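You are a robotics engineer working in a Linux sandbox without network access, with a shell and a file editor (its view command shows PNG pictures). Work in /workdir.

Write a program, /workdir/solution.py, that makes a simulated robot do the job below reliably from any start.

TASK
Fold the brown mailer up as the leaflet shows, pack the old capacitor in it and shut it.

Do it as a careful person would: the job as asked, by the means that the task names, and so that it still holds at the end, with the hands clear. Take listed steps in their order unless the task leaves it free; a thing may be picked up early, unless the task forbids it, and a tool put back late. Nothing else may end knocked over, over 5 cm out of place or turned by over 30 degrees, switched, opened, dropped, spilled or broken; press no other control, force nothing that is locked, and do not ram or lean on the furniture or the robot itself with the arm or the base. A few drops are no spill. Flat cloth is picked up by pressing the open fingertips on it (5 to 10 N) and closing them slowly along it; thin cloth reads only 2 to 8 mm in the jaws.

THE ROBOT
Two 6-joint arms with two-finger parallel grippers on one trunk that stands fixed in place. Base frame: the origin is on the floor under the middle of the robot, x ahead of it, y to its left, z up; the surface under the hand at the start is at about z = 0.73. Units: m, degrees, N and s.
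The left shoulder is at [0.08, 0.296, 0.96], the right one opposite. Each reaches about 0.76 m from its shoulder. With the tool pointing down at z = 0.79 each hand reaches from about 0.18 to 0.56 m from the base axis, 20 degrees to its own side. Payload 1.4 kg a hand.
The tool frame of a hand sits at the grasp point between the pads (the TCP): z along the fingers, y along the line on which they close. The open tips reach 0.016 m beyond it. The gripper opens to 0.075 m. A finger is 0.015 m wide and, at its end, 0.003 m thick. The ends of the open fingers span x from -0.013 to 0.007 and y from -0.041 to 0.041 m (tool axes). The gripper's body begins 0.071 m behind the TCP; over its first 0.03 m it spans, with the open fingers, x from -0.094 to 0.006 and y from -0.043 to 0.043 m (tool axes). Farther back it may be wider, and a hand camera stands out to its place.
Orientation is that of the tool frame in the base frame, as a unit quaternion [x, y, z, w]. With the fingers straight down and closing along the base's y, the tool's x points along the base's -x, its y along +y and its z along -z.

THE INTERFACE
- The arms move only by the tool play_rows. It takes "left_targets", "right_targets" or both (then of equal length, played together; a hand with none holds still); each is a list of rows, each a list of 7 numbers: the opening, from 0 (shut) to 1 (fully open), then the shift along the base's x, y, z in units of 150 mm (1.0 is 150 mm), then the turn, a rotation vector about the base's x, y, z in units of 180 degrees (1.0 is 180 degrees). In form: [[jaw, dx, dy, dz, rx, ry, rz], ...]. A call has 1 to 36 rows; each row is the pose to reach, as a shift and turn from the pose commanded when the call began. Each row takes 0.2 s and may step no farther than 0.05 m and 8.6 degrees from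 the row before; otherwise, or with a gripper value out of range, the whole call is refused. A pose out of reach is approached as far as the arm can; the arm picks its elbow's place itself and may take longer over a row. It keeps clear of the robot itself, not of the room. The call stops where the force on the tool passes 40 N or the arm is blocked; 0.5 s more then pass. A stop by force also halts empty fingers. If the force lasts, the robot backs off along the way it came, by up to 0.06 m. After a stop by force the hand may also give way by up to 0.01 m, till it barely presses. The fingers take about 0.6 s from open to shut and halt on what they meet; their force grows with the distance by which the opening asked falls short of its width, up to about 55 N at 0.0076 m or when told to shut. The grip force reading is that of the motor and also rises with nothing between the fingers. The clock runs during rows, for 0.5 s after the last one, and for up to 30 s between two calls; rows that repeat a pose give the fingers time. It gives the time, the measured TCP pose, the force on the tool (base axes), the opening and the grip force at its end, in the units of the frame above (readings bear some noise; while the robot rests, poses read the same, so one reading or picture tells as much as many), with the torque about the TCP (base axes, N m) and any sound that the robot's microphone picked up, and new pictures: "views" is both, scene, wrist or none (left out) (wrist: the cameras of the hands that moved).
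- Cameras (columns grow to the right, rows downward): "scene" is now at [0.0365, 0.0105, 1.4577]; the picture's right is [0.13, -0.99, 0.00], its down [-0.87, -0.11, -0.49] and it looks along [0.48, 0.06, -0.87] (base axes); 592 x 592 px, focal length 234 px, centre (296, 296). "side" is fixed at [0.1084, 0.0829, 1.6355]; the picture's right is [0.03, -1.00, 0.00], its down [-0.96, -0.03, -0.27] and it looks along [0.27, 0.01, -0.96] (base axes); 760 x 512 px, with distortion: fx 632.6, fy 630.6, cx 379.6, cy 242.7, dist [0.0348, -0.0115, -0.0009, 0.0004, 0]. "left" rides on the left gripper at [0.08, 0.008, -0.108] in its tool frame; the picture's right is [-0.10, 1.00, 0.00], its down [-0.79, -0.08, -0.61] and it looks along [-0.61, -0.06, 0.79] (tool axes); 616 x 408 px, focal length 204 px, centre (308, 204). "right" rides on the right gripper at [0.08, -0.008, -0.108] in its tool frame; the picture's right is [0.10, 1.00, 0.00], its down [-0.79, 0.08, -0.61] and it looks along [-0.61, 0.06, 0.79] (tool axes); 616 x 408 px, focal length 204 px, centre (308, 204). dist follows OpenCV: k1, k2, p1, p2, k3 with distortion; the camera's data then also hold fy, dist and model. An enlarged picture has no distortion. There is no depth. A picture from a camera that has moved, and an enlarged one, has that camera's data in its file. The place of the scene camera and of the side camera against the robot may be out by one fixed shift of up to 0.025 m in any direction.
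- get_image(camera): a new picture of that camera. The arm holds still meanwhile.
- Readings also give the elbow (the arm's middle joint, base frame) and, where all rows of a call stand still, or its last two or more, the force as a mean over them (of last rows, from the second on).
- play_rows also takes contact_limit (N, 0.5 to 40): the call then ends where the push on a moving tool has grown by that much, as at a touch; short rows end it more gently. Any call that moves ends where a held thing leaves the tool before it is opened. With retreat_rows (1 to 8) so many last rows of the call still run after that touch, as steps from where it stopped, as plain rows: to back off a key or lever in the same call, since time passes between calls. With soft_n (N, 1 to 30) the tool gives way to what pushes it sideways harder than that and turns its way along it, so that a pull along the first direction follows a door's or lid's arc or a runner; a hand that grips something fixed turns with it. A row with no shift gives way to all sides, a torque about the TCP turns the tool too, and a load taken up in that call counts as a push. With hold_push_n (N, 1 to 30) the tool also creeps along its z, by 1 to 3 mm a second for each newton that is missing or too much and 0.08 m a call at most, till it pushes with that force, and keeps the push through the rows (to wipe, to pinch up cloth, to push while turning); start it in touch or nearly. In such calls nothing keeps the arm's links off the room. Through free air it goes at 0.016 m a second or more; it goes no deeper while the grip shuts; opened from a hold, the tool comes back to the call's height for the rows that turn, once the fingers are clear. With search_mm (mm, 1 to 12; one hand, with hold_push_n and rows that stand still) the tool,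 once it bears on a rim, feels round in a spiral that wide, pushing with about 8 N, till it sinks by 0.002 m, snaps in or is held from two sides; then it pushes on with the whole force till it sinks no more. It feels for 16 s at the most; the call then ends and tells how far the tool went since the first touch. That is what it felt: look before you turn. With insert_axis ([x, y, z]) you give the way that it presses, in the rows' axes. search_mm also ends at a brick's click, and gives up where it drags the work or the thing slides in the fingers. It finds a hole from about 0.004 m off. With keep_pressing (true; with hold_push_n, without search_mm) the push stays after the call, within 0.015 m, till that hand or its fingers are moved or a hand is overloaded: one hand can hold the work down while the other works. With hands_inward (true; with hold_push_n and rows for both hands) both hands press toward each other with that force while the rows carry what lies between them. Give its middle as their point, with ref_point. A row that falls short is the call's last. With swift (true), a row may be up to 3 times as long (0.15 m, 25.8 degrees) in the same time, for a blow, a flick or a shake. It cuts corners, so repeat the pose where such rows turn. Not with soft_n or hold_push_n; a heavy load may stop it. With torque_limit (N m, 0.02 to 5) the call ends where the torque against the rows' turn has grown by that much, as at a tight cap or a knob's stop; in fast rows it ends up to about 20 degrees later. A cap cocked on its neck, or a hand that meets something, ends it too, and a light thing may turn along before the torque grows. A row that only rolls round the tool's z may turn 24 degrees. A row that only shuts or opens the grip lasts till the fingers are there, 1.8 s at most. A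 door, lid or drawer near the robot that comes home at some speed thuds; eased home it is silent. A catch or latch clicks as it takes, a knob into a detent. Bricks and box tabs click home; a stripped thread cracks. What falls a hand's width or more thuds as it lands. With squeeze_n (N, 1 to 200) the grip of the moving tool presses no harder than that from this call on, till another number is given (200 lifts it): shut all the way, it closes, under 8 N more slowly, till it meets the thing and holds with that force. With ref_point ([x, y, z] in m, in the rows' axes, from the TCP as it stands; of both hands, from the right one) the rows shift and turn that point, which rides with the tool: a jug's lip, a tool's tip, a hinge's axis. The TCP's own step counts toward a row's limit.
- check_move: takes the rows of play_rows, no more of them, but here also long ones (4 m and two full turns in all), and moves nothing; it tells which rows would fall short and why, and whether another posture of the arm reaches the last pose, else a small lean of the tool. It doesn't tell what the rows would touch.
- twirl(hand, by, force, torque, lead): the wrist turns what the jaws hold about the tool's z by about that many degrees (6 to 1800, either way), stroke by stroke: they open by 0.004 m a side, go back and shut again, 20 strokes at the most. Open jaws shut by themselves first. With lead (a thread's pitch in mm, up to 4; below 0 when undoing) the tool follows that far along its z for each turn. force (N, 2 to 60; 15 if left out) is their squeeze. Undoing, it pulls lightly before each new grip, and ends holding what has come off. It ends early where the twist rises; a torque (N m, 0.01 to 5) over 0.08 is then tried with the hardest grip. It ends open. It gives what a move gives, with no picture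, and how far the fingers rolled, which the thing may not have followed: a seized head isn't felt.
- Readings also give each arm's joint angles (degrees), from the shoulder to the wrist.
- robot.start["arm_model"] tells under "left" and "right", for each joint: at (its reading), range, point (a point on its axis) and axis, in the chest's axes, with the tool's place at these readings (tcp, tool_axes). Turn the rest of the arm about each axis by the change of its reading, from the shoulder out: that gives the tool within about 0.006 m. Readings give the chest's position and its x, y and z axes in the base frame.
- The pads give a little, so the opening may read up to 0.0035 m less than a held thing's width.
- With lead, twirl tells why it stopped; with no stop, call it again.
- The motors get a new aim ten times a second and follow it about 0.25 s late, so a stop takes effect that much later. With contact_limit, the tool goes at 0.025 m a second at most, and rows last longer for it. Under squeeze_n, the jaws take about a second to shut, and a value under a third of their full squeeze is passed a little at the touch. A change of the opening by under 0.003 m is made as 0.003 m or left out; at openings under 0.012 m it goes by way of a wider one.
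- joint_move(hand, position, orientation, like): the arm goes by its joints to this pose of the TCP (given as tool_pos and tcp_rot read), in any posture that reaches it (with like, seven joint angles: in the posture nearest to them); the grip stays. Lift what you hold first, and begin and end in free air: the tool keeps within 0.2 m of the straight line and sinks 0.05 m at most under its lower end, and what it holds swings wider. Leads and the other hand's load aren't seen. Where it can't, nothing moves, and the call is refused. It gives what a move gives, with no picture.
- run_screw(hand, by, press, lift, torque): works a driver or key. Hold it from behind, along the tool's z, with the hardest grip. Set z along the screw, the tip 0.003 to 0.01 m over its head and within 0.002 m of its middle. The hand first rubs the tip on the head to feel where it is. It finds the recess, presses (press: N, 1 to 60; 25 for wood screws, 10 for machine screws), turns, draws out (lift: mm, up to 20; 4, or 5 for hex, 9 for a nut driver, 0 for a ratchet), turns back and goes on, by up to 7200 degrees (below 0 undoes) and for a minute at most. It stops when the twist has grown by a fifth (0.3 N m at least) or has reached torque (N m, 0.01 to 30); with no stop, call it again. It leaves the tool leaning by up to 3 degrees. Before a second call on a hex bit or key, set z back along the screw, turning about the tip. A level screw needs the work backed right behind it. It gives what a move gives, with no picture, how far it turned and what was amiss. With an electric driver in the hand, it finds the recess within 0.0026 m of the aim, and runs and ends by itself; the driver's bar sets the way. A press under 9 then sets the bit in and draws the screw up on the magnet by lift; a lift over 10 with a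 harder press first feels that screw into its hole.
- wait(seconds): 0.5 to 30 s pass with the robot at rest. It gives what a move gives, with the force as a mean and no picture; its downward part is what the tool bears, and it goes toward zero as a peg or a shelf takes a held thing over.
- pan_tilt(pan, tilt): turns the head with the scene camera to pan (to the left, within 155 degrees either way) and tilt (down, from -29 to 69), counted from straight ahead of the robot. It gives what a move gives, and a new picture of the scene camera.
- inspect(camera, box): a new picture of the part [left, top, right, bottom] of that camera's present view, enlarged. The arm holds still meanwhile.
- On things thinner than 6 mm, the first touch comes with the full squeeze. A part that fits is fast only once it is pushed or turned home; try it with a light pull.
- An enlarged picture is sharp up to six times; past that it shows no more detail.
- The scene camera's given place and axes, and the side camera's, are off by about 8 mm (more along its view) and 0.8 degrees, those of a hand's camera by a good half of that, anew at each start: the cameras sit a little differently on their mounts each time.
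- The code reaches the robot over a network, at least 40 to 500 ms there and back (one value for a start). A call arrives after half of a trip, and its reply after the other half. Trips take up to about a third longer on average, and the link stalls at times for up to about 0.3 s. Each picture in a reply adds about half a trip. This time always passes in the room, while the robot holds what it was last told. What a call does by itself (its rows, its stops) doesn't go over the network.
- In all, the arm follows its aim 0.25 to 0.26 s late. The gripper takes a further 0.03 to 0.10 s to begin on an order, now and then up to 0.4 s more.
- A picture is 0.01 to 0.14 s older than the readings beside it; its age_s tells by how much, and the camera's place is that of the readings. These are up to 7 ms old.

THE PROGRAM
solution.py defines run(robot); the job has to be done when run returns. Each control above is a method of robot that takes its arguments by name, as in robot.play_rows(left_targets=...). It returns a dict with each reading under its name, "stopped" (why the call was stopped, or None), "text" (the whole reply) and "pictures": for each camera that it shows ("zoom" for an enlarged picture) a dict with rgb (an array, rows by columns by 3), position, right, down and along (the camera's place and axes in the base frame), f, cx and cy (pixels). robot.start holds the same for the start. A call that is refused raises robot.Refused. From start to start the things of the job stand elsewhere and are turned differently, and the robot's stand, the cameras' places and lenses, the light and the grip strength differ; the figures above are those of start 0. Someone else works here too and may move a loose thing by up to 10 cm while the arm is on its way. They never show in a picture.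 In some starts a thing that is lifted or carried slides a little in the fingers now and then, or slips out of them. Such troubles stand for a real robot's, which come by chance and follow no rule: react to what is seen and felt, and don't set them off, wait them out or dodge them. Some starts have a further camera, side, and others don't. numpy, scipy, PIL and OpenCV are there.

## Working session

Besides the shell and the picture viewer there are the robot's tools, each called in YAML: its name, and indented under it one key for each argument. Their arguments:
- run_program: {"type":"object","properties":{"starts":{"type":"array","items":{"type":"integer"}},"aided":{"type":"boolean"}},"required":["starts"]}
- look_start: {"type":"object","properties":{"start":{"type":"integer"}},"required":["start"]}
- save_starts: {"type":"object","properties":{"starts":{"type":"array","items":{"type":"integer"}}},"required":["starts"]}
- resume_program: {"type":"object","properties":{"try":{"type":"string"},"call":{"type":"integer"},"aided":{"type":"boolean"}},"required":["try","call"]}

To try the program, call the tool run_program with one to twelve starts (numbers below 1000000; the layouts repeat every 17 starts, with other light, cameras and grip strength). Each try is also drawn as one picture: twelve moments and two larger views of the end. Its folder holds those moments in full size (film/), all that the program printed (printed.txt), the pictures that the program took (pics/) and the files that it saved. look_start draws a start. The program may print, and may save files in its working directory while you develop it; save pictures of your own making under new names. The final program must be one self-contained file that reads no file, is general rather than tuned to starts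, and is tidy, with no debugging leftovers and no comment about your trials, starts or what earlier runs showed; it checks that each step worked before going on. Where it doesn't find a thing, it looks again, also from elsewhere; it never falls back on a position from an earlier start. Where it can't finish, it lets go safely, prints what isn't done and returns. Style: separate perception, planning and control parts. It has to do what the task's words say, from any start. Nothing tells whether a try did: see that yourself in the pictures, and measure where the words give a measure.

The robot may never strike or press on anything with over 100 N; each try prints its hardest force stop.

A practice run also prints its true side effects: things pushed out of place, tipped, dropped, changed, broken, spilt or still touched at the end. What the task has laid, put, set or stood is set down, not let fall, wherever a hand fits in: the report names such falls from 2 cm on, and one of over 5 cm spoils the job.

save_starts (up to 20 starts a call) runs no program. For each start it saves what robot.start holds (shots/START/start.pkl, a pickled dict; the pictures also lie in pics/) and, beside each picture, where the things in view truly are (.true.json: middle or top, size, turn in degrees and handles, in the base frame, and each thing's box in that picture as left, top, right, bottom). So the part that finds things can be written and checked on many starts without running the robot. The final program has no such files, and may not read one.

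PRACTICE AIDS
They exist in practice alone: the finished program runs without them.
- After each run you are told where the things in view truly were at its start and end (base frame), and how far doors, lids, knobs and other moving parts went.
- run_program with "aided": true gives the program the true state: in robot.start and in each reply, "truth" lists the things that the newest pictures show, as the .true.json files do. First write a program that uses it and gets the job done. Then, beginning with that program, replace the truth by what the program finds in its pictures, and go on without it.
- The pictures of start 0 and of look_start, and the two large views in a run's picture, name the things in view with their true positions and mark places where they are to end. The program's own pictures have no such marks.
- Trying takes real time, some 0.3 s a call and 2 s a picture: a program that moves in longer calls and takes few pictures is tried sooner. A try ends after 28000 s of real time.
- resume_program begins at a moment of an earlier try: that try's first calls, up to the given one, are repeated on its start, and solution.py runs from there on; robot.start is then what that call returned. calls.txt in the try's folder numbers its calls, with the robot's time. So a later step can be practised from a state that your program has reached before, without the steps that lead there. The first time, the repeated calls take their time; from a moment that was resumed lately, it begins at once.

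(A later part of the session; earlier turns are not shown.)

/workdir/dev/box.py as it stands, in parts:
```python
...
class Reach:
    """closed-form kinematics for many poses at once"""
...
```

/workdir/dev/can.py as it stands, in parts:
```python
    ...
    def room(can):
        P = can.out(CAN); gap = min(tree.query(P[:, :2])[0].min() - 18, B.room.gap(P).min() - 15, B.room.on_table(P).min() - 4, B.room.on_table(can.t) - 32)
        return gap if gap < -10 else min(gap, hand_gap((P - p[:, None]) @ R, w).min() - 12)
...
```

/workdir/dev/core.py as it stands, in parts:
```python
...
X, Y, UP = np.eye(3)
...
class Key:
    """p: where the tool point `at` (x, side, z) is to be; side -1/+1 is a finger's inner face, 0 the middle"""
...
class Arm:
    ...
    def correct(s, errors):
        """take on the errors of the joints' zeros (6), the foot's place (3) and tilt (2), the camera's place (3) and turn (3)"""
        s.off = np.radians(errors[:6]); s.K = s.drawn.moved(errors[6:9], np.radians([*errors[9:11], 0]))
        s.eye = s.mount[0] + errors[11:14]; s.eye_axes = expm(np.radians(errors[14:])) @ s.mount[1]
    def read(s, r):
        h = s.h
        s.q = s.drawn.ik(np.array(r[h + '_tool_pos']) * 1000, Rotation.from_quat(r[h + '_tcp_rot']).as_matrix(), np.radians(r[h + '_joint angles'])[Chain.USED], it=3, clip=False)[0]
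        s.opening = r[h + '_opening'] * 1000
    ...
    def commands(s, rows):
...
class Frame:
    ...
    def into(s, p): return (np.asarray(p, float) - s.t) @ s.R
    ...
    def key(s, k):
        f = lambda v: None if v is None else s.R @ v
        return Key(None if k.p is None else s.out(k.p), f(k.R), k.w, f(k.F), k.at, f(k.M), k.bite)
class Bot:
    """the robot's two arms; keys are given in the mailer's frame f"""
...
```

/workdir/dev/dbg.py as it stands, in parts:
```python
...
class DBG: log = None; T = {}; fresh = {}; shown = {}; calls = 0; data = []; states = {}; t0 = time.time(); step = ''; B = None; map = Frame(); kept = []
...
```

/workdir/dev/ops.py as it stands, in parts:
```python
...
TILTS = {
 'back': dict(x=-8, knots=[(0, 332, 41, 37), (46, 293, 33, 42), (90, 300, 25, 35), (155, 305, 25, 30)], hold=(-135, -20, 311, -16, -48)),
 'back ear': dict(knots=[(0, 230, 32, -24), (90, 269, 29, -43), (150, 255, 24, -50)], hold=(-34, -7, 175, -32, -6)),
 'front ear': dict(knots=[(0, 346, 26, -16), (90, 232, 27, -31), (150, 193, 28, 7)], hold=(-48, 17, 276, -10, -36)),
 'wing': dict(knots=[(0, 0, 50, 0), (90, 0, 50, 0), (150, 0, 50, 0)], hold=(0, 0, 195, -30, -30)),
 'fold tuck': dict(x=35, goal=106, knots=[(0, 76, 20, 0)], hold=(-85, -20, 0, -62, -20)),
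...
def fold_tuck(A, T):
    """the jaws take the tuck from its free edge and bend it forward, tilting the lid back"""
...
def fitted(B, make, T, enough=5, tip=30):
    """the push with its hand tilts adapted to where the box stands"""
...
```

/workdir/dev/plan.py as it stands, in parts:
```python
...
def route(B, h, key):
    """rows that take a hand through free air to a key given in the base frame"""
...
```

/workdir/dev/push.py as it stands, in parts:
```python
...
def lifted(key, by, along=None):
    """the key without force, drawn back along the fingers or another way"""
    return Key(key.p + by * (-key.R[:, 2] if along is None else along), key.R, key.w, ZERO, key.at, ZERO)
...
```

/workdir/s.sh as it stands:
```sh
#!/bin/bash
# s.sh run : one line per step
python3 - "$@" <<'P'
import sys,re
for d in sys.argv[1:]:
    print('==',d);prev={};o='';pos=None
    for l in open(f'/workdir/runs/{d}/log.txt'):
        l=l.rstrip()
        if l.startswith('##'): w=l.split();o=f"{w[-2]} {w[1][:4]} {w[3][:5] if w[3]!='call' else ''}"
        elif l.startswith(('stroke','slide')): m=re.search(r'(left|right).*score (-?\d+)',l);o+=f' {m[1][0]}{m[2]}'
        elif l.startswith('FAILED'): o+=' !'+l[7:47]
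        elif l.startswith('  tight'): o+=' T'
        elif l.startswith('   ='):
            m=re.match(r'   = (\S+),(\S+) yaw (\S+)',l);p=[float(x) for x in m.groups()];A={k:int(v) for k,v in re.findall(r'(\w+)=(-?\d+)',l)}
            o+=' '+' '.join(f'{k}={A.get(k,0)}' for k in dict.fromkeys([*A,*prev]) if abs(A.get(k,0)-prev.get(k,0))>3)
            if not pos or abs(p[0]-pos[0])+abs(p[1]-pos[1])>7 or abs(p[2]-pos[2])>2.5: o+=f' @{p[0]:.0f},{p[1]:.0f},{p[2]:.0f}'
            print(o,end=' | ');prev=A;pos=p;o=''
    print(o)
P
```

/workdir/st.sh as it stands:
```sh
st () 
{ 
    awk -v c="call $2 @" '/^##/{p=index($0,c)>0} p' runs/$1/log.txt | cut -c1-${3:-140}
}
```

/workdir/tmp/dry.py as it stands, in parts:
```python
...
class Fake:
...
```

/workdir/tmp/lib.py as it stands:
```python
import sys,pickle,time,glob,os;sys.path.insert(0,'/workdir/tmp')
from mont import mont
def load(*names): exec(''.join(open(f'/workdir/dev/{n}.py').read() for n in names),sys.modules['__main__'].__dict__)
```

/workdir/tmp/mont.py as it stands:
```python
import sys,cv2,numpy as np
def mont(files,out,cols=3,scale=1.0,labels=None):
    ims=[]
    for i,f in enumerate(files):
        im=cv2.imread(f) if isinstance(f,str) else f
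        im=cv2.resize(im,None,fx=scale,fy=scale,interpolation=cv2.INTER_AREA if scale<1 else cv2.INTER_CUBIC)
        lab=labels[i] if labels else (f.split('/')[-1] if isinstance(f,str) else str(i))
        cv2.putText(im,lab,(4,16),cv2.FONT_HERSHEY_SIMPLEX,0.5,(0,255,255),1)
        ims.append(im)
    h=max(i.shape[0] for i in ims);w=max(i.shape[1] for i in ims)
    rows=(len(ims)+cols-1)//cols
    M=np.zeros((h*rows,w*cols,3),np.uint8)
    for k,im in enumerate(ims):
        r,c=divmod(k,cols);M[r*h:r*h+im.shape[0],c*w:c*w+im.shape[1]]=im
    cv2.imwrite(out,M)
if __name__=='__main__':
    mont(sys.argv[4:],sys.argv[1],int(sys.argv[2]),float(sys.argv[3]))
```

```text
truly, at the start (base frame, m): brown mailer middle [0.375, 0.099, 0.731], turned -66.0 degrees; old capacitor middle [0.405, -0.228, 0.746], turned -160.0 degrees; brown mailer inside top [0.379, 0.101, 0.733], turned -66.0 degrees; brown mailer left outer wall middle [0.328, 0.209, 0.731], turned to -0.0 degrees (shut 90.0, open 0.0); brown mailer left wall top middle [0.316, 0.235, 0.731], turned to 0.0 degrees (shut 90.0, open 0.0); brown mailer left back ear middle [0.402, 0.235, 0.731], turned to 0.0 degrees (shut 90.0, open 0.0); brown mailer left inner wall middle [0.305, 0.261, 0.731], turned to 0.0 degrees (shut 90.0, open 0.0); brown mailer left front ear middle [0.258, 0.172, 0.731], turned to -0.0 degrees (shut 90.0, open 0.0); brown mailer back wall middle [0.448, 0.131, 0.731], turned to -0.0 degrees (shut 90.0, open 0.0); brown mailer front wall middle [0.303, 0.068, 0.731], turned to 0.0 degrees (shut 90.0, open 0.0); brown mailer left lid wing middle [0.481, 0.255, 0.731], turned to 0.0 degrees (shut 90.0, open 0.0); brown mailer lid middle [0.52, 0.162, 0.731], turned to -0.0 degrees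 (shut 90.0, open 0.0); brown mailer right outer wall middle [0.423, -0.01, 0.731], turned to -0.0 degrees (shut 90.0, open 0.0); brown mailer right back ear middle [0.492, 0.027, 0.731], turned to 0.0 degrees (shut 90.0, open 0.0); brown mailer right front ear middle [0.349, -0.036, 0.731], turned to -0.0 degrees (shut 90.0, open 0.0); brown mailer right wall top middle [0.434, -0.036, 0.731], turned to 0.0 degrees (shut 90.0, open 0.0)
truly, at the end (base frame, m): brown mailer middle [0.37, 0.034, 0.731], turned -76.0 degrees; old capacitor middle [0.355, 0.03, 0.749], turned -99.0 degrees; brown mailer inside top [0.374, 0.035, 0.733], turned -76.0 degrees; brown mailer left lid wing middle [0.349, 0.114, 0.798], turned to 89.5 degrees (shut 90.0, open 0.0); brown mailer tuck flap middle [0.317, 0.021, 0.846], turned to 23.5 degrees (shut 90.0, open 0.0); brown mailer left wall top middle [0.349, 0.122, 0.783], turned to 86.0 degrees (shut 90.0, open 0.0); brown mailer lid middle [0.379, 0.037, 0.812], turned to 53.7 degrees (shut 90.0, open 0.0); brown mailer left outer wall middle [0.348, 0.125, 0.757], turned to 89.4 degrees (shut 90.0, open 0.0); brown mailer left inner wall middle [0.35, 0.119, 0.758], turned to 93.1 degrees (shut 90.0, open 0.0); brown mailer left back ear middle [0.421, 0.147, 0.756], turned to -71.2 degrees (shut 90.0, open 0.0); brown mailer left front ear middle [0.319, 0.115, 0.755], turned to 89.5 degrees (shut 90.0, open 0.0); brown mailer right lid wing middle [0.387, -0.044, 0.798], turned to 95.2 degrees (shut 90.0, open 0.0); brown mailer right wall top middle [0.391, -0.053, 0.782], turned to 93.4 degrees (shut 90.0, open 0.0); brown mailer back wall middle [0.422, 0.047, 0.757], turned to 91.5 degrees (shut 90.0, open 0.0); brown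 mailer front wall middle [0.318, 0.022, 0.757], turned to 90.8 degrees (shut 90.0, open 0.0); brown mailer right outer wall middle [0.392, -0.056, 0.757], turned to 89.5 degrees (shut 90.0, open 0.0)
truly, parts that move: brown mailer left outer wall turns from 90 (shut) to 0 (open) degrees: -0 at the start, -0.1 to 91.3 on the way, 89.4 at the end; brown mailer left wall top turns from 90 (shut) to 0 (open) degrees: 0 at the start, 0 to 87.5 on the way, 86 at the end; brown mailer left back ear turns from 90 (shut) to 0 (open) degrees: 0 at the start, -77.2 to 1.4 on the way, -71.2 at the end; brown mailer left inner wall turns from 90 (shut) to 0 (open) degrees: 0 at the start, 0 to 139.2 on the way, 93.1 at the end; brown mailer left front ear turns from 90 (shut) to 0 (open) degrees: -0 at the start, -77.7 to 158.6 on the way, 89.5 at the end; brown mailer back wall turns from 90 (shut) to 0 (open) degrees: -0 at the start, -0 to 154.9 on the way, 91.5 at the end; brown mailer front wall turns from 90 (shut) to 0 (open) degrees: 0 at the start, 0 to 160.8 on the way, 90.8 at the end; brown mailer left lid wing turns from 90 (shut) to 0 (open) degrees: 0 at the start, 0 to 168.2 on the way, 89.5 at the end
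Not done: shutting the lid
t 1402 real 2133 dict_values([1, 4, 3, 4, 1, 4, 1, 2, 3, 1, 3, 1, 5]) fw=91 bw=92 l=54 tf=24 rfe=90 rbe=90 row=90 rwt=93 riw=86 rlw=95 lfe=90 lbe=-71 low=89 lwt=86 liw=93 llw=90

start 34: the program ran to its end; ended at 1128 s after 562 calls; force stops 0; side effects: none; picture: runs/077_start34/film.png
truly, at the start (base frame, m): brown mailer middle [0.35, 0.159, 0.731], turned -133.0 degrees; old capacitor middle [0.317, -0.072, 0.746], turned -130.0 degrees; brown mailer inside top [0.353, 0.156, 0.733], turned -133.0 degrees; brown mailer right lid wing middle [0.396, -0.023, 0.731], turned to 0.0 degrees (shut 90.0, open 0.0); brown mailer right back ear middle [0.329, 0.023, 0.731], turned to 0.0 degrees (shut 90.0, open 0.0); brown mailer right inner wall middle [0.229, 0.031, 0.731], turned to 0.0 degrees (shut 90.0, open 0.0); brown mailer right wall top middle [0.248, 0.051, 0.731], turned to 0.0 degrees (shut 90.0, open 0.0); brown mailer right outer wall middle [0.268, 0.072, 0.731], turned to -0.0 degrees (shut 90.0, open 0.0); brown mailer front wall middle [0.293, 0.213, 0.731], turned to 0.0 degrees (shut 90.0, open 0.0); brown mailer lid middle [0.464, 0.05, 0.731], turned to -0.0 degrees (shut 90.0, open 0.0); brown mailer left front ear middle [0.371, 0.295, 0.731], turned to -0.0 degrees (shut 90.0, open 0.0); brown mailer back wall middle [0.408, 0.104, 0.731], turned to -0.0 degrees (shut 90.0, open 0.0); brown mailer left outer wall middle [0.432, 0.245, 0.731], turned to -0.0 degrees (shut 90.0, open 0.0); brown mailer tuck flap middle [0.518, -0.001, 0.731], turned to -0.0 degrees (shut 90.0, open 0.0); brown mailer left wall top middle [0.452, 0.266, 0.731], turned to 0.0 degrees (shut 90.0, open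 0.0); brown mailer right front ear middle [0.215, 0.13, 0.731], turned to -0.0 degrees (shut 90.0, open 0.0)
truly, at the end (base frame, m): brown mailer middle [0.439, 0.006, 0.731], turned -93.0 degrees; old capacitor middle [0.428, -0.003, 0.749], turned -93.0 degrees; brown mailer inside top [0.443, 0.006, 0.733], turned -93.0 degrees; brown mailer left wall top middle [0.444, 0.096, 0.782], turned to 91.3 degrees (shut 90.0, open 0.0); brown mailer left front ear middle [0.413, 0.098, 0.756], turned to 89.5 degrees (shut 90.0, open 0.0); brown mailer left outer wall middle [0.444, 0.099, 0.757], turned to 89.4 degrees (shut 90.0, open 0.0); brown mailer left inner wall middle [0.443, 0.092, 0.757], turned to 87.9 degrees (shut 90.0, open 0.0); brown mailer left lid wing middle [0.443, 0.087, 0.762], turned to 94.2 degrees (shut 90.0, open 0.0); brown mailer left back ear middle [0.474, 0.094, 0.755], turned to 89.5 degrees (shut 90.0, open 0.0); brown mailer right wall top middle [0.434, -0.084, 0.783], turned to 87.6 degrees (shut 90.0, open 0.0); brown mailer right outer wall middle [0.433, -0.087, 0.757], turned to 89.4 degrees (shut 90.0, open 0.0); brown mailer right front ear middle [0.403, -0.082, 0.756], turned to 89.5 degrees (shut 90.0, open 0.0); brown mailer lid middle [0.439, 0.006, 0.78], turned to 91.5 degrees (shut 90.0, open 0.0); brown mailer right inner wall middle [0.434, -0.08, 0.758], turned to 91.6 degrees (shut 90.0, open 0.0); brown mailer right lid wing middle [0.434, -0.076, 0.762], turned to 90.5 degrees (shut 90.0, open 0.0); brown mailer right back ear middle [0.464, -0.086, 0.755], turned to 89.5 degrees (shut 90.0, open 0.0)
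truly, parts that move: brown mailer right lid wing turns from 90 (shut) to 0 (open) degrees: 0 at the start, 0 to 167.7 on the way, 90.5 at the end; brown mailer right back ear turns from 90 (shut) to 0 (open) degrees: 0 at the start, -45.1 to 155.3 on the way, 89.5 at the end; brown mailer right inner wall turns from 90 (shut) to 0 (open) degrees: 0 at the start, -0.1 to 139.4 on the way, 91.6 at the end; brown mailer right wall top turns from 90 (shut) to 0 (open) degrees: 0 at the start, -1.3 to 89.1 on the way, 87.6 at the end; brown mailer right outer wall turns from 90 (shut) to 0 (open) degrees: -0 at the start, -0.1 to 90.7 on the way, 89.4 at the end; brown mailer front wall turns from 90 (shut) to 0 (open) degrees: 0 at the start, 0 to 149.7 on the way, 89.3 at the end; brown mailer lid turns from 90 (shut) to 0 (open) degrees: -0 at the start, -21.9 to 91.5 on the way, 91.5 at the end; brown mailer left front ear turns from 90 (shut) to 0 (open) degrees: -0 at the start, -30.1 to 161.2 on the way, 89.5 at the end
t 1127 real 1691 dict_values([2, 4, 3, 4, 1, 4, 2, 2, 2, 1, 3, 1, 1]) fw=90 bw=91 l=92 tf=87 rfe=90 rbe=90 row=89 rwt=88 riw=92 rlw=90 lfe=90 lbe=90 low=89 lwt=91 liw=88 llw=94
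```

```bash
cd /workdir
for r in 21 24 27 32 28; do ./s.sh 077_start$r | sed 's/.*rais back/rais back/' | cut -c1-1250; done
```

```text
== 077_start21
rais back bw=88 rbe=-21 lbe=-21 | 306 slid maile r9  @417,9,-89 | 318 fold ears lbe=83 | 335 fold ears fw=84 lfe=86 | 352 fold ears rbe=88 | 368 fold ears rfe=87 | 386 sett walls fw=92 | 401 rais sides row=47 | 420 roll sides T row=90 rwt=80 riw=99 @417,-2,-88 | 483 rais sides low=47 | 502 roll sides T !stopped in row 1 (left hand): the force  rwt=90 riw=90 lfe=79 low=24 lwt=17 liw=75 | 557 rais sides T !a hand fell short of its aim tf=21 | 572 rais sides T !a hand fell short of its aim  | 
== 077_start24
rais back bw=88 rbe=-20 | 231 slid maile r9 lbe=-20 @415,5,-90 | 243 fold ears lbe=81 | 258 fold ears lfe=86 | 276 fold ears rbe=80 | 293 fold ears rfe=86 | 311 rais sides row=48 | 331 roll sides T rbe=89 row=89 rwt=90 riw=89 | 367 rais sides low=47 liw=39 | 387 roll sides T lfe=90 lbe=90 low=90 lwt=81 liw=98 | 417 pack capac  | 439 fold wings tf=22 llw=20 @404,-6,-87 | 458 fold wings tf=17 | 476 fold wings  | 494 fold wings  | 512 fold wings  | 
== 077_start27
rais back bw=89 rbe=-25 | 222 slid maile r9 lbe=-25 @415,9,-89 | 233 fold ears lbe=81 | 250 fold ears lfe=86 | 267 fold ears rbe=83 riw=54 | 284 fold ears rfe=87 riw=48 | 300 rais sides row=48 riw=42 | 319 roll sides T rbe=89 row=89 rwt=88 riw=91 | 353 rais sides low=48 | 372 roll sides T lfe=90 lbe=89 low=89 lwt=89 liw=90 | 404 pack capac  | 425 fold wings llw=86 | 443 fold wings l=6 tf=23 rlw=19 @409,11,-102 | 461 fold wings rlw=97 @445,-9,-86 | 483 fold tuck l=26 tf=31 @452,-20,-86 | 501 fold tuck  | 519 fold tuck  | 537 fold tuck  | 
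== 077_start32
rais back bw=90 rbe=-28 | 234 slid maile r4 bw=83 @418,-1,-90 | 246 fold ears lbe=88 | 263 fold ears lfe=87 | 281 fold ears bw=78 rbe=84 riw=54 | 298 fold ears rfe=87 riw=49 | 314 sett walls T bw=90 | 331 rais sides row=48 riw=42 | 350 roll sides T rbe=89 row=89 rwt=88 riw=91 | 378 rais sides low=46 | 397 roll sides T !stopped in row 1 (left hand): the force  rwt=92 riw=87 lbe=-44 lwt=15 liw=78 @407,-9,-84 | 449 roll sides T low=89 lwt=86 liw=93 | 477 pack capac  | 499 fold wings bw=92 l=6 tf=25 llw=32 @407,-26,-90 | 517 fold wings lbe=-70 llw=90 | 535 fold wings rlw=95 @421,-35,-82 | 556 fold tuck l=53 tf=30 @433,-17,-99 | 574 shut lid tf=23 @449,-24,-97 | 595 shut lid tf=32 @485,-7,-106 | 615 shut lid T tf=24 @433,18,-97 | 637 shut lid  @370,34,-76 | 
== 077_start28
rais back bw=90 rbe=-28 | 237 slid maile r5 lbe=-27 @420,7,-90 | 248 fold ears lbe=83 | 265 fold ears lfe=87 | 282 fold ears rbe=84 riw=54 | 299 fold ears rfe=86 | 315 sett walls fw=88 | 332 rais sides row=48 riw=43 | 349 roll sides T rbe=89 row=89 rwt=90 riw=90 | 381 rais sides low=48 liw=20 | 400 roll sides T !the tabs did not click rwt=93 riw=86 lwt=19 liw=76 | 474 roll sides T !stopped in row 1 (left hand): the force  low=42 @410,7,-82 | 545 roll sides T !the tabs did not click tf=23 lwt=31 @430,23,-92 | 623 roll sides T lbe=90 low=89 lwt=88 liw=91 | 655 slid maile l10  @417,6,-91 | 666 pack capac  | 687 fold wings llw=88 | 705 fold wings rlw=89 | 723 fold tuck l=-12 tf=57 | 741 shut lid l=92 tf=88 @415,-5,-91 | 
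```

```bash
cd /workdir; . st.sh; f(){ st $1 $2 120 | grep -v "  in p\|hold p\|  open p"; }; f 077_start21 502 | head -24; f 077_start28 400 | head -14;  f 077_start32 397 | head -12; f 077_start21 420 | grep -v press | head -20; grep -h "reply" runs/077_start21/log.txt | tail -1 | cut -c1-420
```

```text
## rolling the sides call 502 @978
  tight {'press': '2,91,130,20,45'}
   push p -75,-5,81 e 0,1,-3 F 5,2,-8 w 50 | lfe=90 lbe=90 low=90 lwt=8 liw=37 @995
   roll p -67,-4,54 e -5,2,-6 F 3,2,-10 w 50 | low=88 lwt=13 liw=100 @998
   wipe p -74,-12,33 e 1,-1,0 F -5,2,-6 w 51 | low=90 liw=140 @1000
   squeeze p -82,-12,28 e -1,-1,-5 F -1,-1,1 w 12 | lwt=36 liw=132 @1001
   up p -82,-11,37 e 3,0,2 F -8,0,6 w 22 | lwt=32 box -2,0,1 y-1 t0 @1003
   grip p -88,-7,41 e -5,4,7 F 1,1,-3 w 10 |  box -3,0,1 y-1 t0 @1005
   grip p -88,-7,42 e -5,4,1 F 0,-2,4 w 9 |  box -3,-1,2 y-1 t0 @1014
   turn p -124,-6,52 e -36,5,10 F -2,-1,-2 w 44 | rwt=84 riw=96 lfe=86 lbe=84 low=43 lwt=23 liw=102 box -3,-1,1 y-1 t0 @
   press p -153,14,54 e -58,-12,-5 F 1,-1,-1 w 44 | lbe=80 low=17 liw=112 box -3,-1,1 y-1 t0 @1020
   press p -151,13,54 e -57,-13,-3 F 2,-2,-8 w 43 |  box -3,-1,1 y-1 t0 @1022
   press p -151,14,54 e -56,-13,-1 F 4,-3,-16 w 43 | low=14 box -3,-1,1 y-1 t0 @1023
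   press p -153,12,52 e -58,-14,-2 F 4,-4,-18 w 43 | lfe=84 box -3,-1,1 y-1 t0 @1024
   press p -155,11,47 e -60,-16,-7 F 5,-5,-19 w 42 | low=12 liw=114 box -3,-1,1 y-1 t0 @1024
   press p -154,10,46 e -60,-16,-8 F 4,-5,-20 w 42 |  box -3,-1,1 y-1 t0 @1025
   press p -155,10,47 e -61,-16,-7 F 6,-6,-21 w 42 |  box -3,-1,1 y-1 t0 @1026
   press p -154,10,46 e -60,-16,-8 F 3,-6,-22 w 42 | lfe=82 box -3,-1,1 y-1 t0 @1027
   press p -155,10,46 e -61,-17,-8 F 7,-6,-22 w 42 | low=10 box -3,-1,1 y-1 t0 @1028
   press p -155,10,46 e -60,-16,-8 F 4,-6,-22 w 42 |  box -3,-1,1 y-1 t0 @1028
   press p -156,9,46 e -61,-17,-8 F 8,-6,-21 w 42 |  box -3,-1,1 y-1 t0 @1029
   back p -151,-26,31 e -66,-15,-11 F 1,0,1 w 30 | rwt=88 riw=92 lfe=86 low=26 lwt=18 liw=81 box -3,-1,1 y-1 t0 @1035
   grip p -132,-19,38 e -49,-8,-4 F 5,1,-1 | lbe=82 low=29 lwt=27 liw=102 box -3,-1,1 y-1 t0 @1036
   turn p -149,-20,40 e -60,-9,2 F 1,0,1 w 50 | low=28 lwt=21 liw=104 box -3,-1,1 y-1 t0 @1042
## rolling the sides call 400 @817
  tight {'press': '1,91,131,20,45'}
   push p -72,-9,81 e 3,-3,-4 F 2,0,-3 w 50 | lfe=90 lbe=90 low=90 lwt=10 liw=41 @834
   roll p -65,-8,54 e -3,-2,-6 F 0,0,-5 w 50 | lwt=14 liw=99 @838
   wipe p -74,-14,33 e 1,-3,0 F -5,1,-5 w 51 | liw=139 @839
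   squeeze p -80,-17,28 e 1,-6,-5 F -1,0,-2 w 13 | fw=88 lwt=36 liw=132 @841
   up p -83,-13,36 e 2,-2,1 F -7,1,4 w 23 | liw=130 box -3,-1,1 y-1 t0 @843
   grip p -88,-12,40 e -5,-1,6 F 2,3,-6 w 10 | liw=132 box -4,-1,1 y-1 t0 @845
   grip p -87,-12,41 e -4,-1,0 F 1,0,1 w 9 |  box -3,0,2 y-1 t0 @855
   turn p -84,-6,46 e 3,5,5 F -7,0,-1 w 46 | rwt=92 liw=132 box -3,0,1 y-1 t0 @860
   press p -87,30,61 e 6,1,2 F -7,-1,-2 w 46 |  box -3,0,1 y-1 t0 @861
   press p -84,21,47 e 10,-8,-10 F -6,0,-8 w 46 | lwt=33 liw=131 box -3,0,1 y-1 t0 @863
   press p -85,20,45 e 9,-8,-10 F -3,0,-17 w 45 |  box -3,0,1 y-1 t0 @864
   press p -85,21,44 e 8,-8,-10 F -3,0,-20 w 45 |  box -3,0,1 y-1 t0 @865
## rolling the sides call 397 @903
  tight {'press': '3,91,132,22,45'}
   push p -76,-9,77 e -4,-3,-5 F 4,1,-5 w 50 | lfe=89 lbe=-56 low=85 lwt=12 liw=51 @922
   roll p -71,-8,53 e -9,-2,-7 F 3,2,-8 w 50 | lbe=-52 low=83 liw=107 @926
   wipe p -70,-14,47 e 5,-3,14 F -2,5,-15 w 50 | lbe=-48 low=81 lwt=10 liw=117 @927
   squeeze p -83,-14,43 e -2,-3,10 F 1,3,-9 w 10 | fw=89 lbe=-76 low=91 lwt=18 liw=139 @929
   grip p -86,-14,42 e -3,-3,-1 F -1,-1,4 w 9 |  @940
   turn p -80,-8,46 e 6,3,4 F -7,0,0 w 44 |  @946
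   press p -83,28,61 e 9,1,2 F -8,0,-2 w 44 | liw=135 @947
   press p -79,18,44 e 13,-9,-13 F -7,1,-8 w 44 | lbe=-71 lwt=29 @948
   press p -78,17,42 e 14,-9,-13 F -4,0,-17 w 43 | liw=133 @950
   press p -78,17,42 e 14,-9,-12 F -3,0,-20 w 43 |  @950
## rolling the sides call 420 @839
   push p 74,-9,83 e -2,-3,-2 F -3,1,-5 w 50 | rfe=90 rbe=91 row=90 rwt=8 riw=38 @854
   roll p 68,-7,53 e 6,-1,-7 F -2,1,-7 w 50 | rbe=89 row=88 rwt=13 riw=100 @858
   wipe p 69,-15,39 e -6,-4,6 F 4,3,-9 w 51 | row=90 riw=124 @859
   squeeze p 73,-13,34 e -8,-2,1 F 2,0,-2 w 21 | rwt=22 @861
   grip p 86,-14,31 e 3,-3,-1 F 0,1,-2 w 8 |  @873
   turn p 84,-14,28 e -2,-3,-4 F 7,0,0 w 65 | rwt=58 riw=121 @879
   back p 90,-13,26 e 5,-2,-6 F 6,-1,2 w 30 | rwt=68 riw=112 box 5,-1,3 y-0 t1 @894
   grip p 92,-15,28 e 9,-4,-4 F -1,0,0 w 8 | rwt=62 riw=118 box 6,-1,3 y-0 t1 @896
   turn p 91,-15,23 e 2,-4,-5 F 7,1,0 w 71 |  box 8,-2,2 y-0 t0 @901
   back p 95,-15,22 e 10,-4,-5 F 6,0,1 w 33 | rwt=68 riw=112 box 10,-2,3 y-0 t1 @916
   grip p 96,-16,25 e 13,-5,-5 F -1,0,1 w 8 | rwt=61 riw=118 box 10,-2,3 y-0 t1 @918
   turn p 95,-8,24 e 6,3,-1 F 6,-1,1 w 70 |  box 11,2,3 y3 t1 @923
   out p 90,14,124 e 2,0,-1 F 0,-2,2 w 70 | riw=99 box 12,2,2 y2 t0 @930
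   = 417,-2 yaw -87.6 can 322,-231,730 -30 fw=92 bw=89 tf=29 rfe=90 rbe=88 row=90 rwt=80 riw=99 lfe=86 lbe=83 liw=23 cal
   reply: time_s: 1106.9
```

```bash
cd /workdir; . st.sh; st 077_start24 439 130; st 077_start24 458 130; st 077_start27 443 130;  st 077_start27 483 130; st 077_start32 556 130; st 077_start25 $(grep "folding the wings" runs/077_start25/log.txt | head -1 | awk '{print $(NF-1)}') 130; for r in 20 22 23 34; do ./s.sh 077_start$r | sed 's/.*pack capac/pack/' | cut -c1-400; done
```

```text
## folding the wings call 439 @844
  fitted 7->7 
   hold p -9,0,44 e -8,-1,5 F 1,0,-16 |  @850
   in p -113,63,95 e -2,-1,-4 F 2,1,0 w 40 |  @863
   push p -37,71,105 e 5,9,6 F 3,-2,1 w 28 | bw=92 l=14 llw=21 box 13,-5,1 y2 t0 @868
   clamp p -40,63,104 e 2,3,5 F -1,-2,0 w 14 | l=7 box 13,-5,1 y2 t0 @872
   out p -122,66,118 e 1,-1,0 F -2,-1,1 w 70 | l=3 box 12,-8,1 y5 t0 @876
   = 404,-6 yaw -87.2 can 406,-5,733 -87 fw=90 bw=88 tf=22 rfe=90 rbe=90 row=90 rwt=92 riw=87 lfe=90 lbe=90 low=90 lwt=81 liw=98 l
## folding the wings call 458 @888
  fitted 4->5 [[0, 0, 8], [16, 8, 16], [16, 0, 0], [0, 0, 0]]
   hold p -10,1,44 e -9,-1,4 F 1,0,-15 | tf=22 @894
   in p -111,52,97 e -1,-2,-3 F 3,2,-1 w 40 |  @903
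   push p -35,72,107 e 7,10,8 F 3,-2,0 w 30 | l=18 @908
   clamp p -38,64,104 e 4,4,4 F 0,0,0 w 14 | l=11 @912
   out p -128,67,114 e -3,0,-2 F 0,0,1 w 70 | l=6 @916
   = 403,-6 yaw -86.9 can 405,-5,733 -86 fw=90 bw=88 tf=17 rfe=90 rbe=90 row=90 rwt=92 riw=87 lfe=90 lbe=90 low=90 lwt=81 liw=98 l
## folding the wings call 443 @884
  fitted 7->7 
   hold p 6,3,45 e 6,1,5 F -1,-1,-15 |  @891
   in p 112,61,96 e 1,-2,-4 F -1,0,0 w 40 |  @899
   push p 43,77,112 e 1,16,13 F -6,-1,-2 w 30 | bw=92 l=17 tf=25 rlw=20 @904
   clamp p 46,66,104 e 4,8,5 F 1,-2,-1 w 14 | l=14 @908
   out p 125,67,118 e 2,1,-1 F 1,-1,1 w 70 | l=8 rlw=24 box 0,-5,1 y-13 t0 @912
   = 409,11 yaw -102.0 can 413,11,733 79 fw=90 bw=91 l=6 tf=23 rfe=90 rbe=90 row=89 rwt=91 riw=88 rlw=19 lfe=90 lbe=90 low=89 lwt=
## folding the tuck flap call 483 @970
  fitted 7->7 
   hold p -9,55,91 e 66,71,37 F -21,-30,66 | l=45 tf=31 box 11,6,1 y-0 t0 @978
   in p 37,39,166 e 2,-3,-3 F 1,-2,3 w 60 |  box 11,6,1 y-0 t0 @981
   pinch p 34,45,169 e -1,3,0 F 0,-1,1 |  box 11,6,1 y-0 t0 @987
   push p 46,97,140 e 11,4,-7 F 0,0,0 |  box 11,6,1 y-0 t0 @990
   out p 53,32,204 e -1,2,3 F 1,-2,2 w 45 |  box 11,6,1 y-0 t0 @996
   = 452,-20 yaw -86.5 can 450,-11,733 90 fw=90 bw=92 l=26 tf=31 rfe=90 rbe=90 row=89 rwt=91 riw=88 rlw=97 lfe=90 lbe=90 low=89 lw
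## folding the tuck flap call 556 @1225
  fitted 7->7 
   hold p -18,5,77 e 57,21,23 F 17,1,6 | l=86 tf=32 box -16,14,1 y-17 t0 @1234
   in p 35,36,166 e 0,-3,-3 F 0,0,1 w 60 |  box -16,14,1 y-17 t0 @1238
   pinch p 34,42,169 e -1,3,1 F 0,0,0 |  box -16,14,1 y-17 t0 @1244
   push p 46,94,136 e 11,3,-11 F 0,0,0 |  box -16,14,1 y-17 t0 @1248
   out p 55,28,202 e 1,1,2 F 0,0,0 w 45 |  box -16,14,1 y-17 t0 @1255
   = 433,-17 yaw -98.7 can 426,-6,733 -100 fw=89 bw=92 l=53 tf=30 rfe=90 rbe=90 row=90 rwt=93 riw=86 rlw=95 lfe=89 lbe=-70 low=89 
## folding the wings call 442 @940
  fitted 7->7 
   hold p -4,2,44 e -4,1,4 F 2,-2,-13 |  @947
   in p -111,60,96 e 0,-3,-3 F 1,0,0 w 40 | l=0 llw=2 @952
   push p -34,55,104 e 8,-6,5 F 3,0,-1 w 29 | bw=90 llw=142 @958
   clamp p -35,55,105 e 7,-4,6 F -2,1,0 w 12 | llw=167 @962
   out p -124,66,116 e -1,-1,-2 F -1,0,1 w 70 | l=-2 llw=89 @966
   = 412,4 yaw -89.4 can 413,4,733 90 fw=89 bw=90 tf=24 rfe=90 rbe=84 row=90 rwt=94 riw=86 lfe=90 lbe=90 low=89 lwt=88 liw=91 llw=
== 077_start20
pack  | 478 fold wings llw=96 @434,18,-95 | 499 fold wings !a hand fell short of its aim tf=22 @441,21,-90 | 516 fold wings rlw=91 | 534 fold tuck l=-12 tf=57 lwt=86 liw=93 | 552 shut lid l=90 tf=87 @424,8,-90 | 
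== 077_start22
pack  | 470 fold wings tf=44 llw=92 @457,-3,-95 | 491 fold wings !a hand fell short of its aim  | 503 fold wings rlw=23 @445,37,-97 | 520 fold wings rlw=88 | 537 fold tuck l=-12 tf=58 | 554 shut lid l=92 tf=87 @433,27,-97 | 
== 077_start23
pack  | 501 fold wings llw=96 @432,26,-97 | 522 fold wings !a hand fell short of its aim  | 535 fold wings rlw=91 | 553 fold tuck l=-12 tf=56 | 571 shut lid l=90 tf=87 @434,8,-94 | 
== 077_start34
pack  | 474 fold wings tf=25 llw=94 @439,17,-93 | 495 fold wings !a hand fell short of its aim  | 508 fold wings rlw=90 | 524 fold tuck l=-9 tf=57 | 542 shut lid l=92 tf=87 @439,6,-93 | 
```

```bash
cd /workdir; cat > tmp/p7.py <<'E'
from lib import *
import json
src=open('/workdir/tmp/dry.py').read().split("os.chdir")[0]; exec(src)
DBG.log=sys.stdout
def state(run,t):
    D=pickle.load(open(f'/workdir/runs/{run}/states.pkl','rb')); B=Bot(Fake(D['start'])); S=D['states'][min(D['states'],key=lambda k:abs(k-t))]
    B.room.__dict__.update(S['room']); B.f=Frame(*S['f']); B.can=Frame(*S['can']); B.angles=S['angles']; B.packed=S['packed']; B.head=S['head']
    for h,a in B.A.items():
        a.correct(S['errors'][h]); a.reach=Reach(a); a.qc,a.goal,a.slip,k,a.jaw,a.adrift=S['A'][h]; a.key=Key(); a.key.__dict__.update(k); a.q=a.qc.copy(); B.r.q[h]=a.qc.copy()
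    return B
if __name__=='__main__':
  for run,t in (('077_start27',970),('077_start32',1225),('077_start25',1020)):
    B=state(run,t); P=fitted(B,lambda T:fold_tuck(B.angles,T),TILTS['fold tuck'],tip=48); a=B.A['left']; rows=route(B,'left',B.f.key(lifted(P.hold,40,UP)))
    print(run,B.f.t,B.f.yaw,np.degrees(a.K.lim).round().tolist()); C=a.commands(rows+[B.f.key(P.hold)])
    for c in C[::4]+C[-2:]: print(np.degrees(c[0]).round(),B.f.into(c[3].p).round())
E
cd tmp; OMP_NUM_THREADS=1 python3 p7.py; cd ..; for r in runs/077_*; do awk '/^## rolling/{if(o)print o; o=FILENAME; n=0; sub(/.*start/,"",o); sub(/\/.*/,"",o); p=1; next} /^##/{p=0} p&&/ (squeeze|up|grip|turn) p/{split($3,a,","); o=o" "substr($1,1,1) a[3]; if(match($0,/[lr]wt=-?[0-9]+/)) o=o"("substr($0,RSTART+4,RLENGTH-4)")"} p&&/press p/{n++} p&&/(out|back) p/{o=o" p"n($1=="out"?" OK":""); n=0} END{print o}' $r/log.txt; done | cut -c1-90 | paste - - 
```

```text
  fitted 7->7 
077_start27 [445.2  -9.1 730. ] -85.97804399100443 [[-148.0, 173.0], [-88.0, 118.0], [2.0, 175.0], [-88.0, 88.0], [2.0, 178.0], [-118.0, 118.0]]
[-18. -13. 122.  43.  41. -69.] [-308.  -40.  267.]
[-13.  -4. 126.  27.  41. -42.] [-272.  -20.  225.]
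[ -7.   4. 130.  10.  40. -16.] [-228.  -12.  187.]
[ -2.  13. 133.  -6.  40.  11.] [-181.  -16.  155.]
[  3.  22. 137. -22.  39.  38.] [-136.  -30.  130.]
[ 13.  50. 133. -30.  56.  48.] [-75. -16.  54.]
[ 13.  35. 130. -36.  46.  53.] [-75. -16.  94.]
[ 13.  50. 133. -30.  56.  48.] [-75. -16.  54.]
  fitted 7->7 
077_start32 [421.3 -35.  730. ] -82.26262722679371 [[-148.0, 173.0], [-88.0, 118.0], [2.0, 175.0], [-88.0, 88.0], [2.0, 178.0], [-118.0, 118.0]]
[ -8. -27. 146.   5.  41. -66.] [-276.   12.  263.]
[ -4. -16. 147.  -7.  43. -38.] [-243.   13.  220.]
[  1.  -6. 148. -18.  45. -10.] [-206.    4.  184.]
[  6.   5. 150. -30.  46.  18.] [-168.  -12.  153.]
[ 11.  15. 151. -41.  48.  46.] [-133.  -31.  129.]
[ 20.  47. 144. -43.  63.  54.] [-75. -16.  54.]
[ 20.  31. 142. -52.  55.  58.] [-75. -16.  94.]
[ 20.  47. 144. -43.  63.  54.] [-75. -16.  54.]
  fitted 7->7 
077_start25 [412.    3.7 730. ] -89.38723427773601 [[-148.0, 173.0], [-88.0, 118.0], [2.0, 175.0], [-88.0, 88.0], [2.0, 178.0], [-118.0, 118.0]]
[-3. 19. 83. 71. 59. 14.] [-216.   -1.  262.]
[ -2.  19. 100.  45.  52.  20.] [-187.   25.  204.]
[ -1.  20. 117.  18.  44.  26.] [-159.   22.  159.]
[  1.  20. 133.  -8.  37.  32.] [-135.  -10.  130.]
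[  7.  28. 138. -31.  38.  42.] [-93. -21. 103.]
[ 10.  31. 137. -36.  40.  46.] [-75. -16.  94.]
[ 10.  46. 138. -33.  52.  41.] [-75. -16.  54.]awk: cmd. line:1: error: attempt to use non-function `n' in function call
awk: cmd. line:1: error: attempt to use non-function `n' in function call
awk: cmd. line:1: error: attempt to use non-function `n' in function call
awk: cmd. line:1: error: attempt to use non-function `n' in function call
awk: cmd. line:1: error: attempt to use non-function `n' in function call
awk: cmd. line:1: error: attempt to use non-function `n' in function call
awk: cmd. line:1: error: attempt to use non-function `n' in function call
awk: cmd. line:1: error: attempt to use non-function `n' in function call
awk: cmd. line:1: error: attempt to use non-function `n' in function call
awk: cmd. line:1: error: attempt to use non-function `n' in function call
awk: cmd. line:1: error: attempt to use non-function `n' in function call
awk: cmd. line:1: error: attempt to use non-function `n' in function call
```

```bash
cd /workdir; sed -n 481,490p runs/077_start27/calls.txt | tr '\n' ';'; echo; sed -n 554,562p runs/077_start32/calls.txt | tr '\n' ';'; echo; . st.sh; st 077_start27 461 150; st 077_start27 501 150 | head -4; st 077_start32 535 150;  for r in runs/077_*; do awk '/^## rolling/{if(o)print o; o=FILENAME; n=0; sub(/.*start/,"",o); sub(/\/.*/,"",o); p=1; next} /^##/{p=0} p&&/ (squeeze|up|grip|turn) p/{split($3,a,","); o=o " " substr($1,1,1) a[3]; if(match($0,/[lr]wt=-?[0-9]+/)) o=o "(" substr($0,RSTART+4,RLENGTH-4) ")"} p&&/press p/{n++} p&&/(out|back) p/{o=o " p" n; if($1=="out") o=o " OK"; n=0} END{print o}' $r/log.txt; done | cut -c1-70 | paste - - 
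```

```text
481 970.2 s inspect;482 970.3 s inspect;483 975.1 s play_rows;484 977.7 s play_rows;485 979.5 s play_rows;486 981.4 s play_rows;487 982.4 s play_rows;488 983.4 s play_rows;489 986.8 s play_rows;490 990.4 s play_rows;
554 1225.8 s inspect;555 1226.2 s inspect;556 1231.3 s play_rows;557 1234.1 s play_rows;558 1236.5 s play_rows;559 1238.5 s play_rows;560 1239.7 s play_rows;561 1240.9 s play_rows;562 1244.4 s play_rows;
## folding the wings call 461 @925
  fitted -13->6 [[24, 0, 20], [40, 0, 16], [32, 0, 16], [0, 0, 0]]
   hold p 5,8,44 e 6,4,4 F -2,-3,-12 | l=6 rlw=19 @932
   in p 111,43,98 e 1,-1,-1 F -3,1,-1 w 40 |  @940
   push p 34,49,107 e -8,-2,7 F -4,1,-1 w 29 | rlw=148 @944
   clamp p 37,50,105 e -5,1,5 F 1,0,-1 w 12 | l=8 rlw=168 box 7,-3,1 y11 t0 @953
   out p 118,59,129 e -3,0,8 F 2,0,0 w 70 | l=6 rlw=97 box 7,-3,1 y10 t0 @957
   = 445,-9 yaw -86.0 can 449,-3,733 89 fw=90 bw=90 l=3 tf=24 rfe=90 rbe=90 row=89 rwt=91 riw=88 rlw=97 lfe=90 lbe=90 low=89 lwt=89 liw=90 llw=86 call
## folding the tuck flap call 501 @1007
  fitted 7->7 
   hold p -14,53,86 e 61,69,33 F -13,-23,55 |  @1015
   in p 31,-8,157 e -4,0,5 F -2,9,-5 w 60 |  @1021
## folding the wings call 535 @1178
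  fitted 7->7 
   hold p -1,-2,45 e 7,0,5 F -1,0,-16 |  @1186
   in p 109,51,96 e -1,-1,-4 F 0,0,0 w 40 | rlw=5 @1194
   push p 33,52,104 e -9,2,5 F -2,-1,0 w 29 | rlw=143 @1200
   clamp p 35,47,104 e -7,-2,5 F 2,1,0 w 13 | l=8 rlw=168 @1207
   out p 120,44,113 e -3,-12,-7 F 1,2,0 w 70 | rlw=95 box 2,-4,1 y-1 t0 @1211
   = 421,-35 yaw -82.3 can 415,-28,733 -83 fw=89 bw=91 l=3 tf=25 rfe=90 rbe=90 row=90 rwt=94 riw=86 rlw=95 lfe=89 lbe=-70 low=89 lwt=86 liw=93 llw=90 
20 s31(28) g30 t25(59) p5 OK	20 s28(35) u35 g40 g40 t39(37) p11 g36(60) t33 p2 OK
21 s34(22) g31 t28(58) p11 g28(62) t23 p11 g25(61) t24 p4 OK	21 s28(36) u37(32) g41 g42 t52(84) p11 g38(27) t40(21)
22 s32(40) g31 t26(59) p6 OK	22 s29(43) u31(40) g33(46) g33 t29(56) p3 OK
23 s30(42) g29 t24(59) p5 OK	23 s29(34) u34 g38(37) g39 t36(40) p11 g36(60) t32 p3 OK
24 s30(25) g29 t25(59) p8 OK	24 s30(32) g28 t27(93) p3 OK
25 s30(38) g28 t24(59) p4 OK	25 s31(29) g29 t27(93) p3 OK
26 s31(26) g29 t24(59) p8 OK	26 s26(38) u37 g38(40) g38 t37(44) p11 g36(61) t32 p2 OK
27 s32(40) g31 t26(59) p7 OK	27 s29(46) u33(41) g35(46) g35 t32(90) p3 OK
28 s30(28) g29 t24(59) p6 OK	28 s28(36) u36 g40 g41 t46(92) p11 g39(93) t46(22) p11 g38 t48(22) p11
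28 s27(38) u37(35) g41 g41 t49 p11 g40 t47(21) p11 g41 t48(20)	28 s29(36) u37(34) g39(37) g40 t43(32) p11 g44 t92(53) p11 g51(33) t52
28 s28(44) u33(49) g34(52) g34 t31(54) p3 OK	30 s31(26) g30 t26(59) p7 OK
30 s33(26) g32 t29(57) p3 OK	32 s35(41) g33 t31(58) p3 OK
32 s43(18) g42 t46 p11 g42 t48(16)	32 s34(38) g33(94) t29(57) p3 OK
34 s32(41) g31 t27(57) p3 OK	34 s28(44) u33(42) g35(47) g34 t31(53) p3 OK
```

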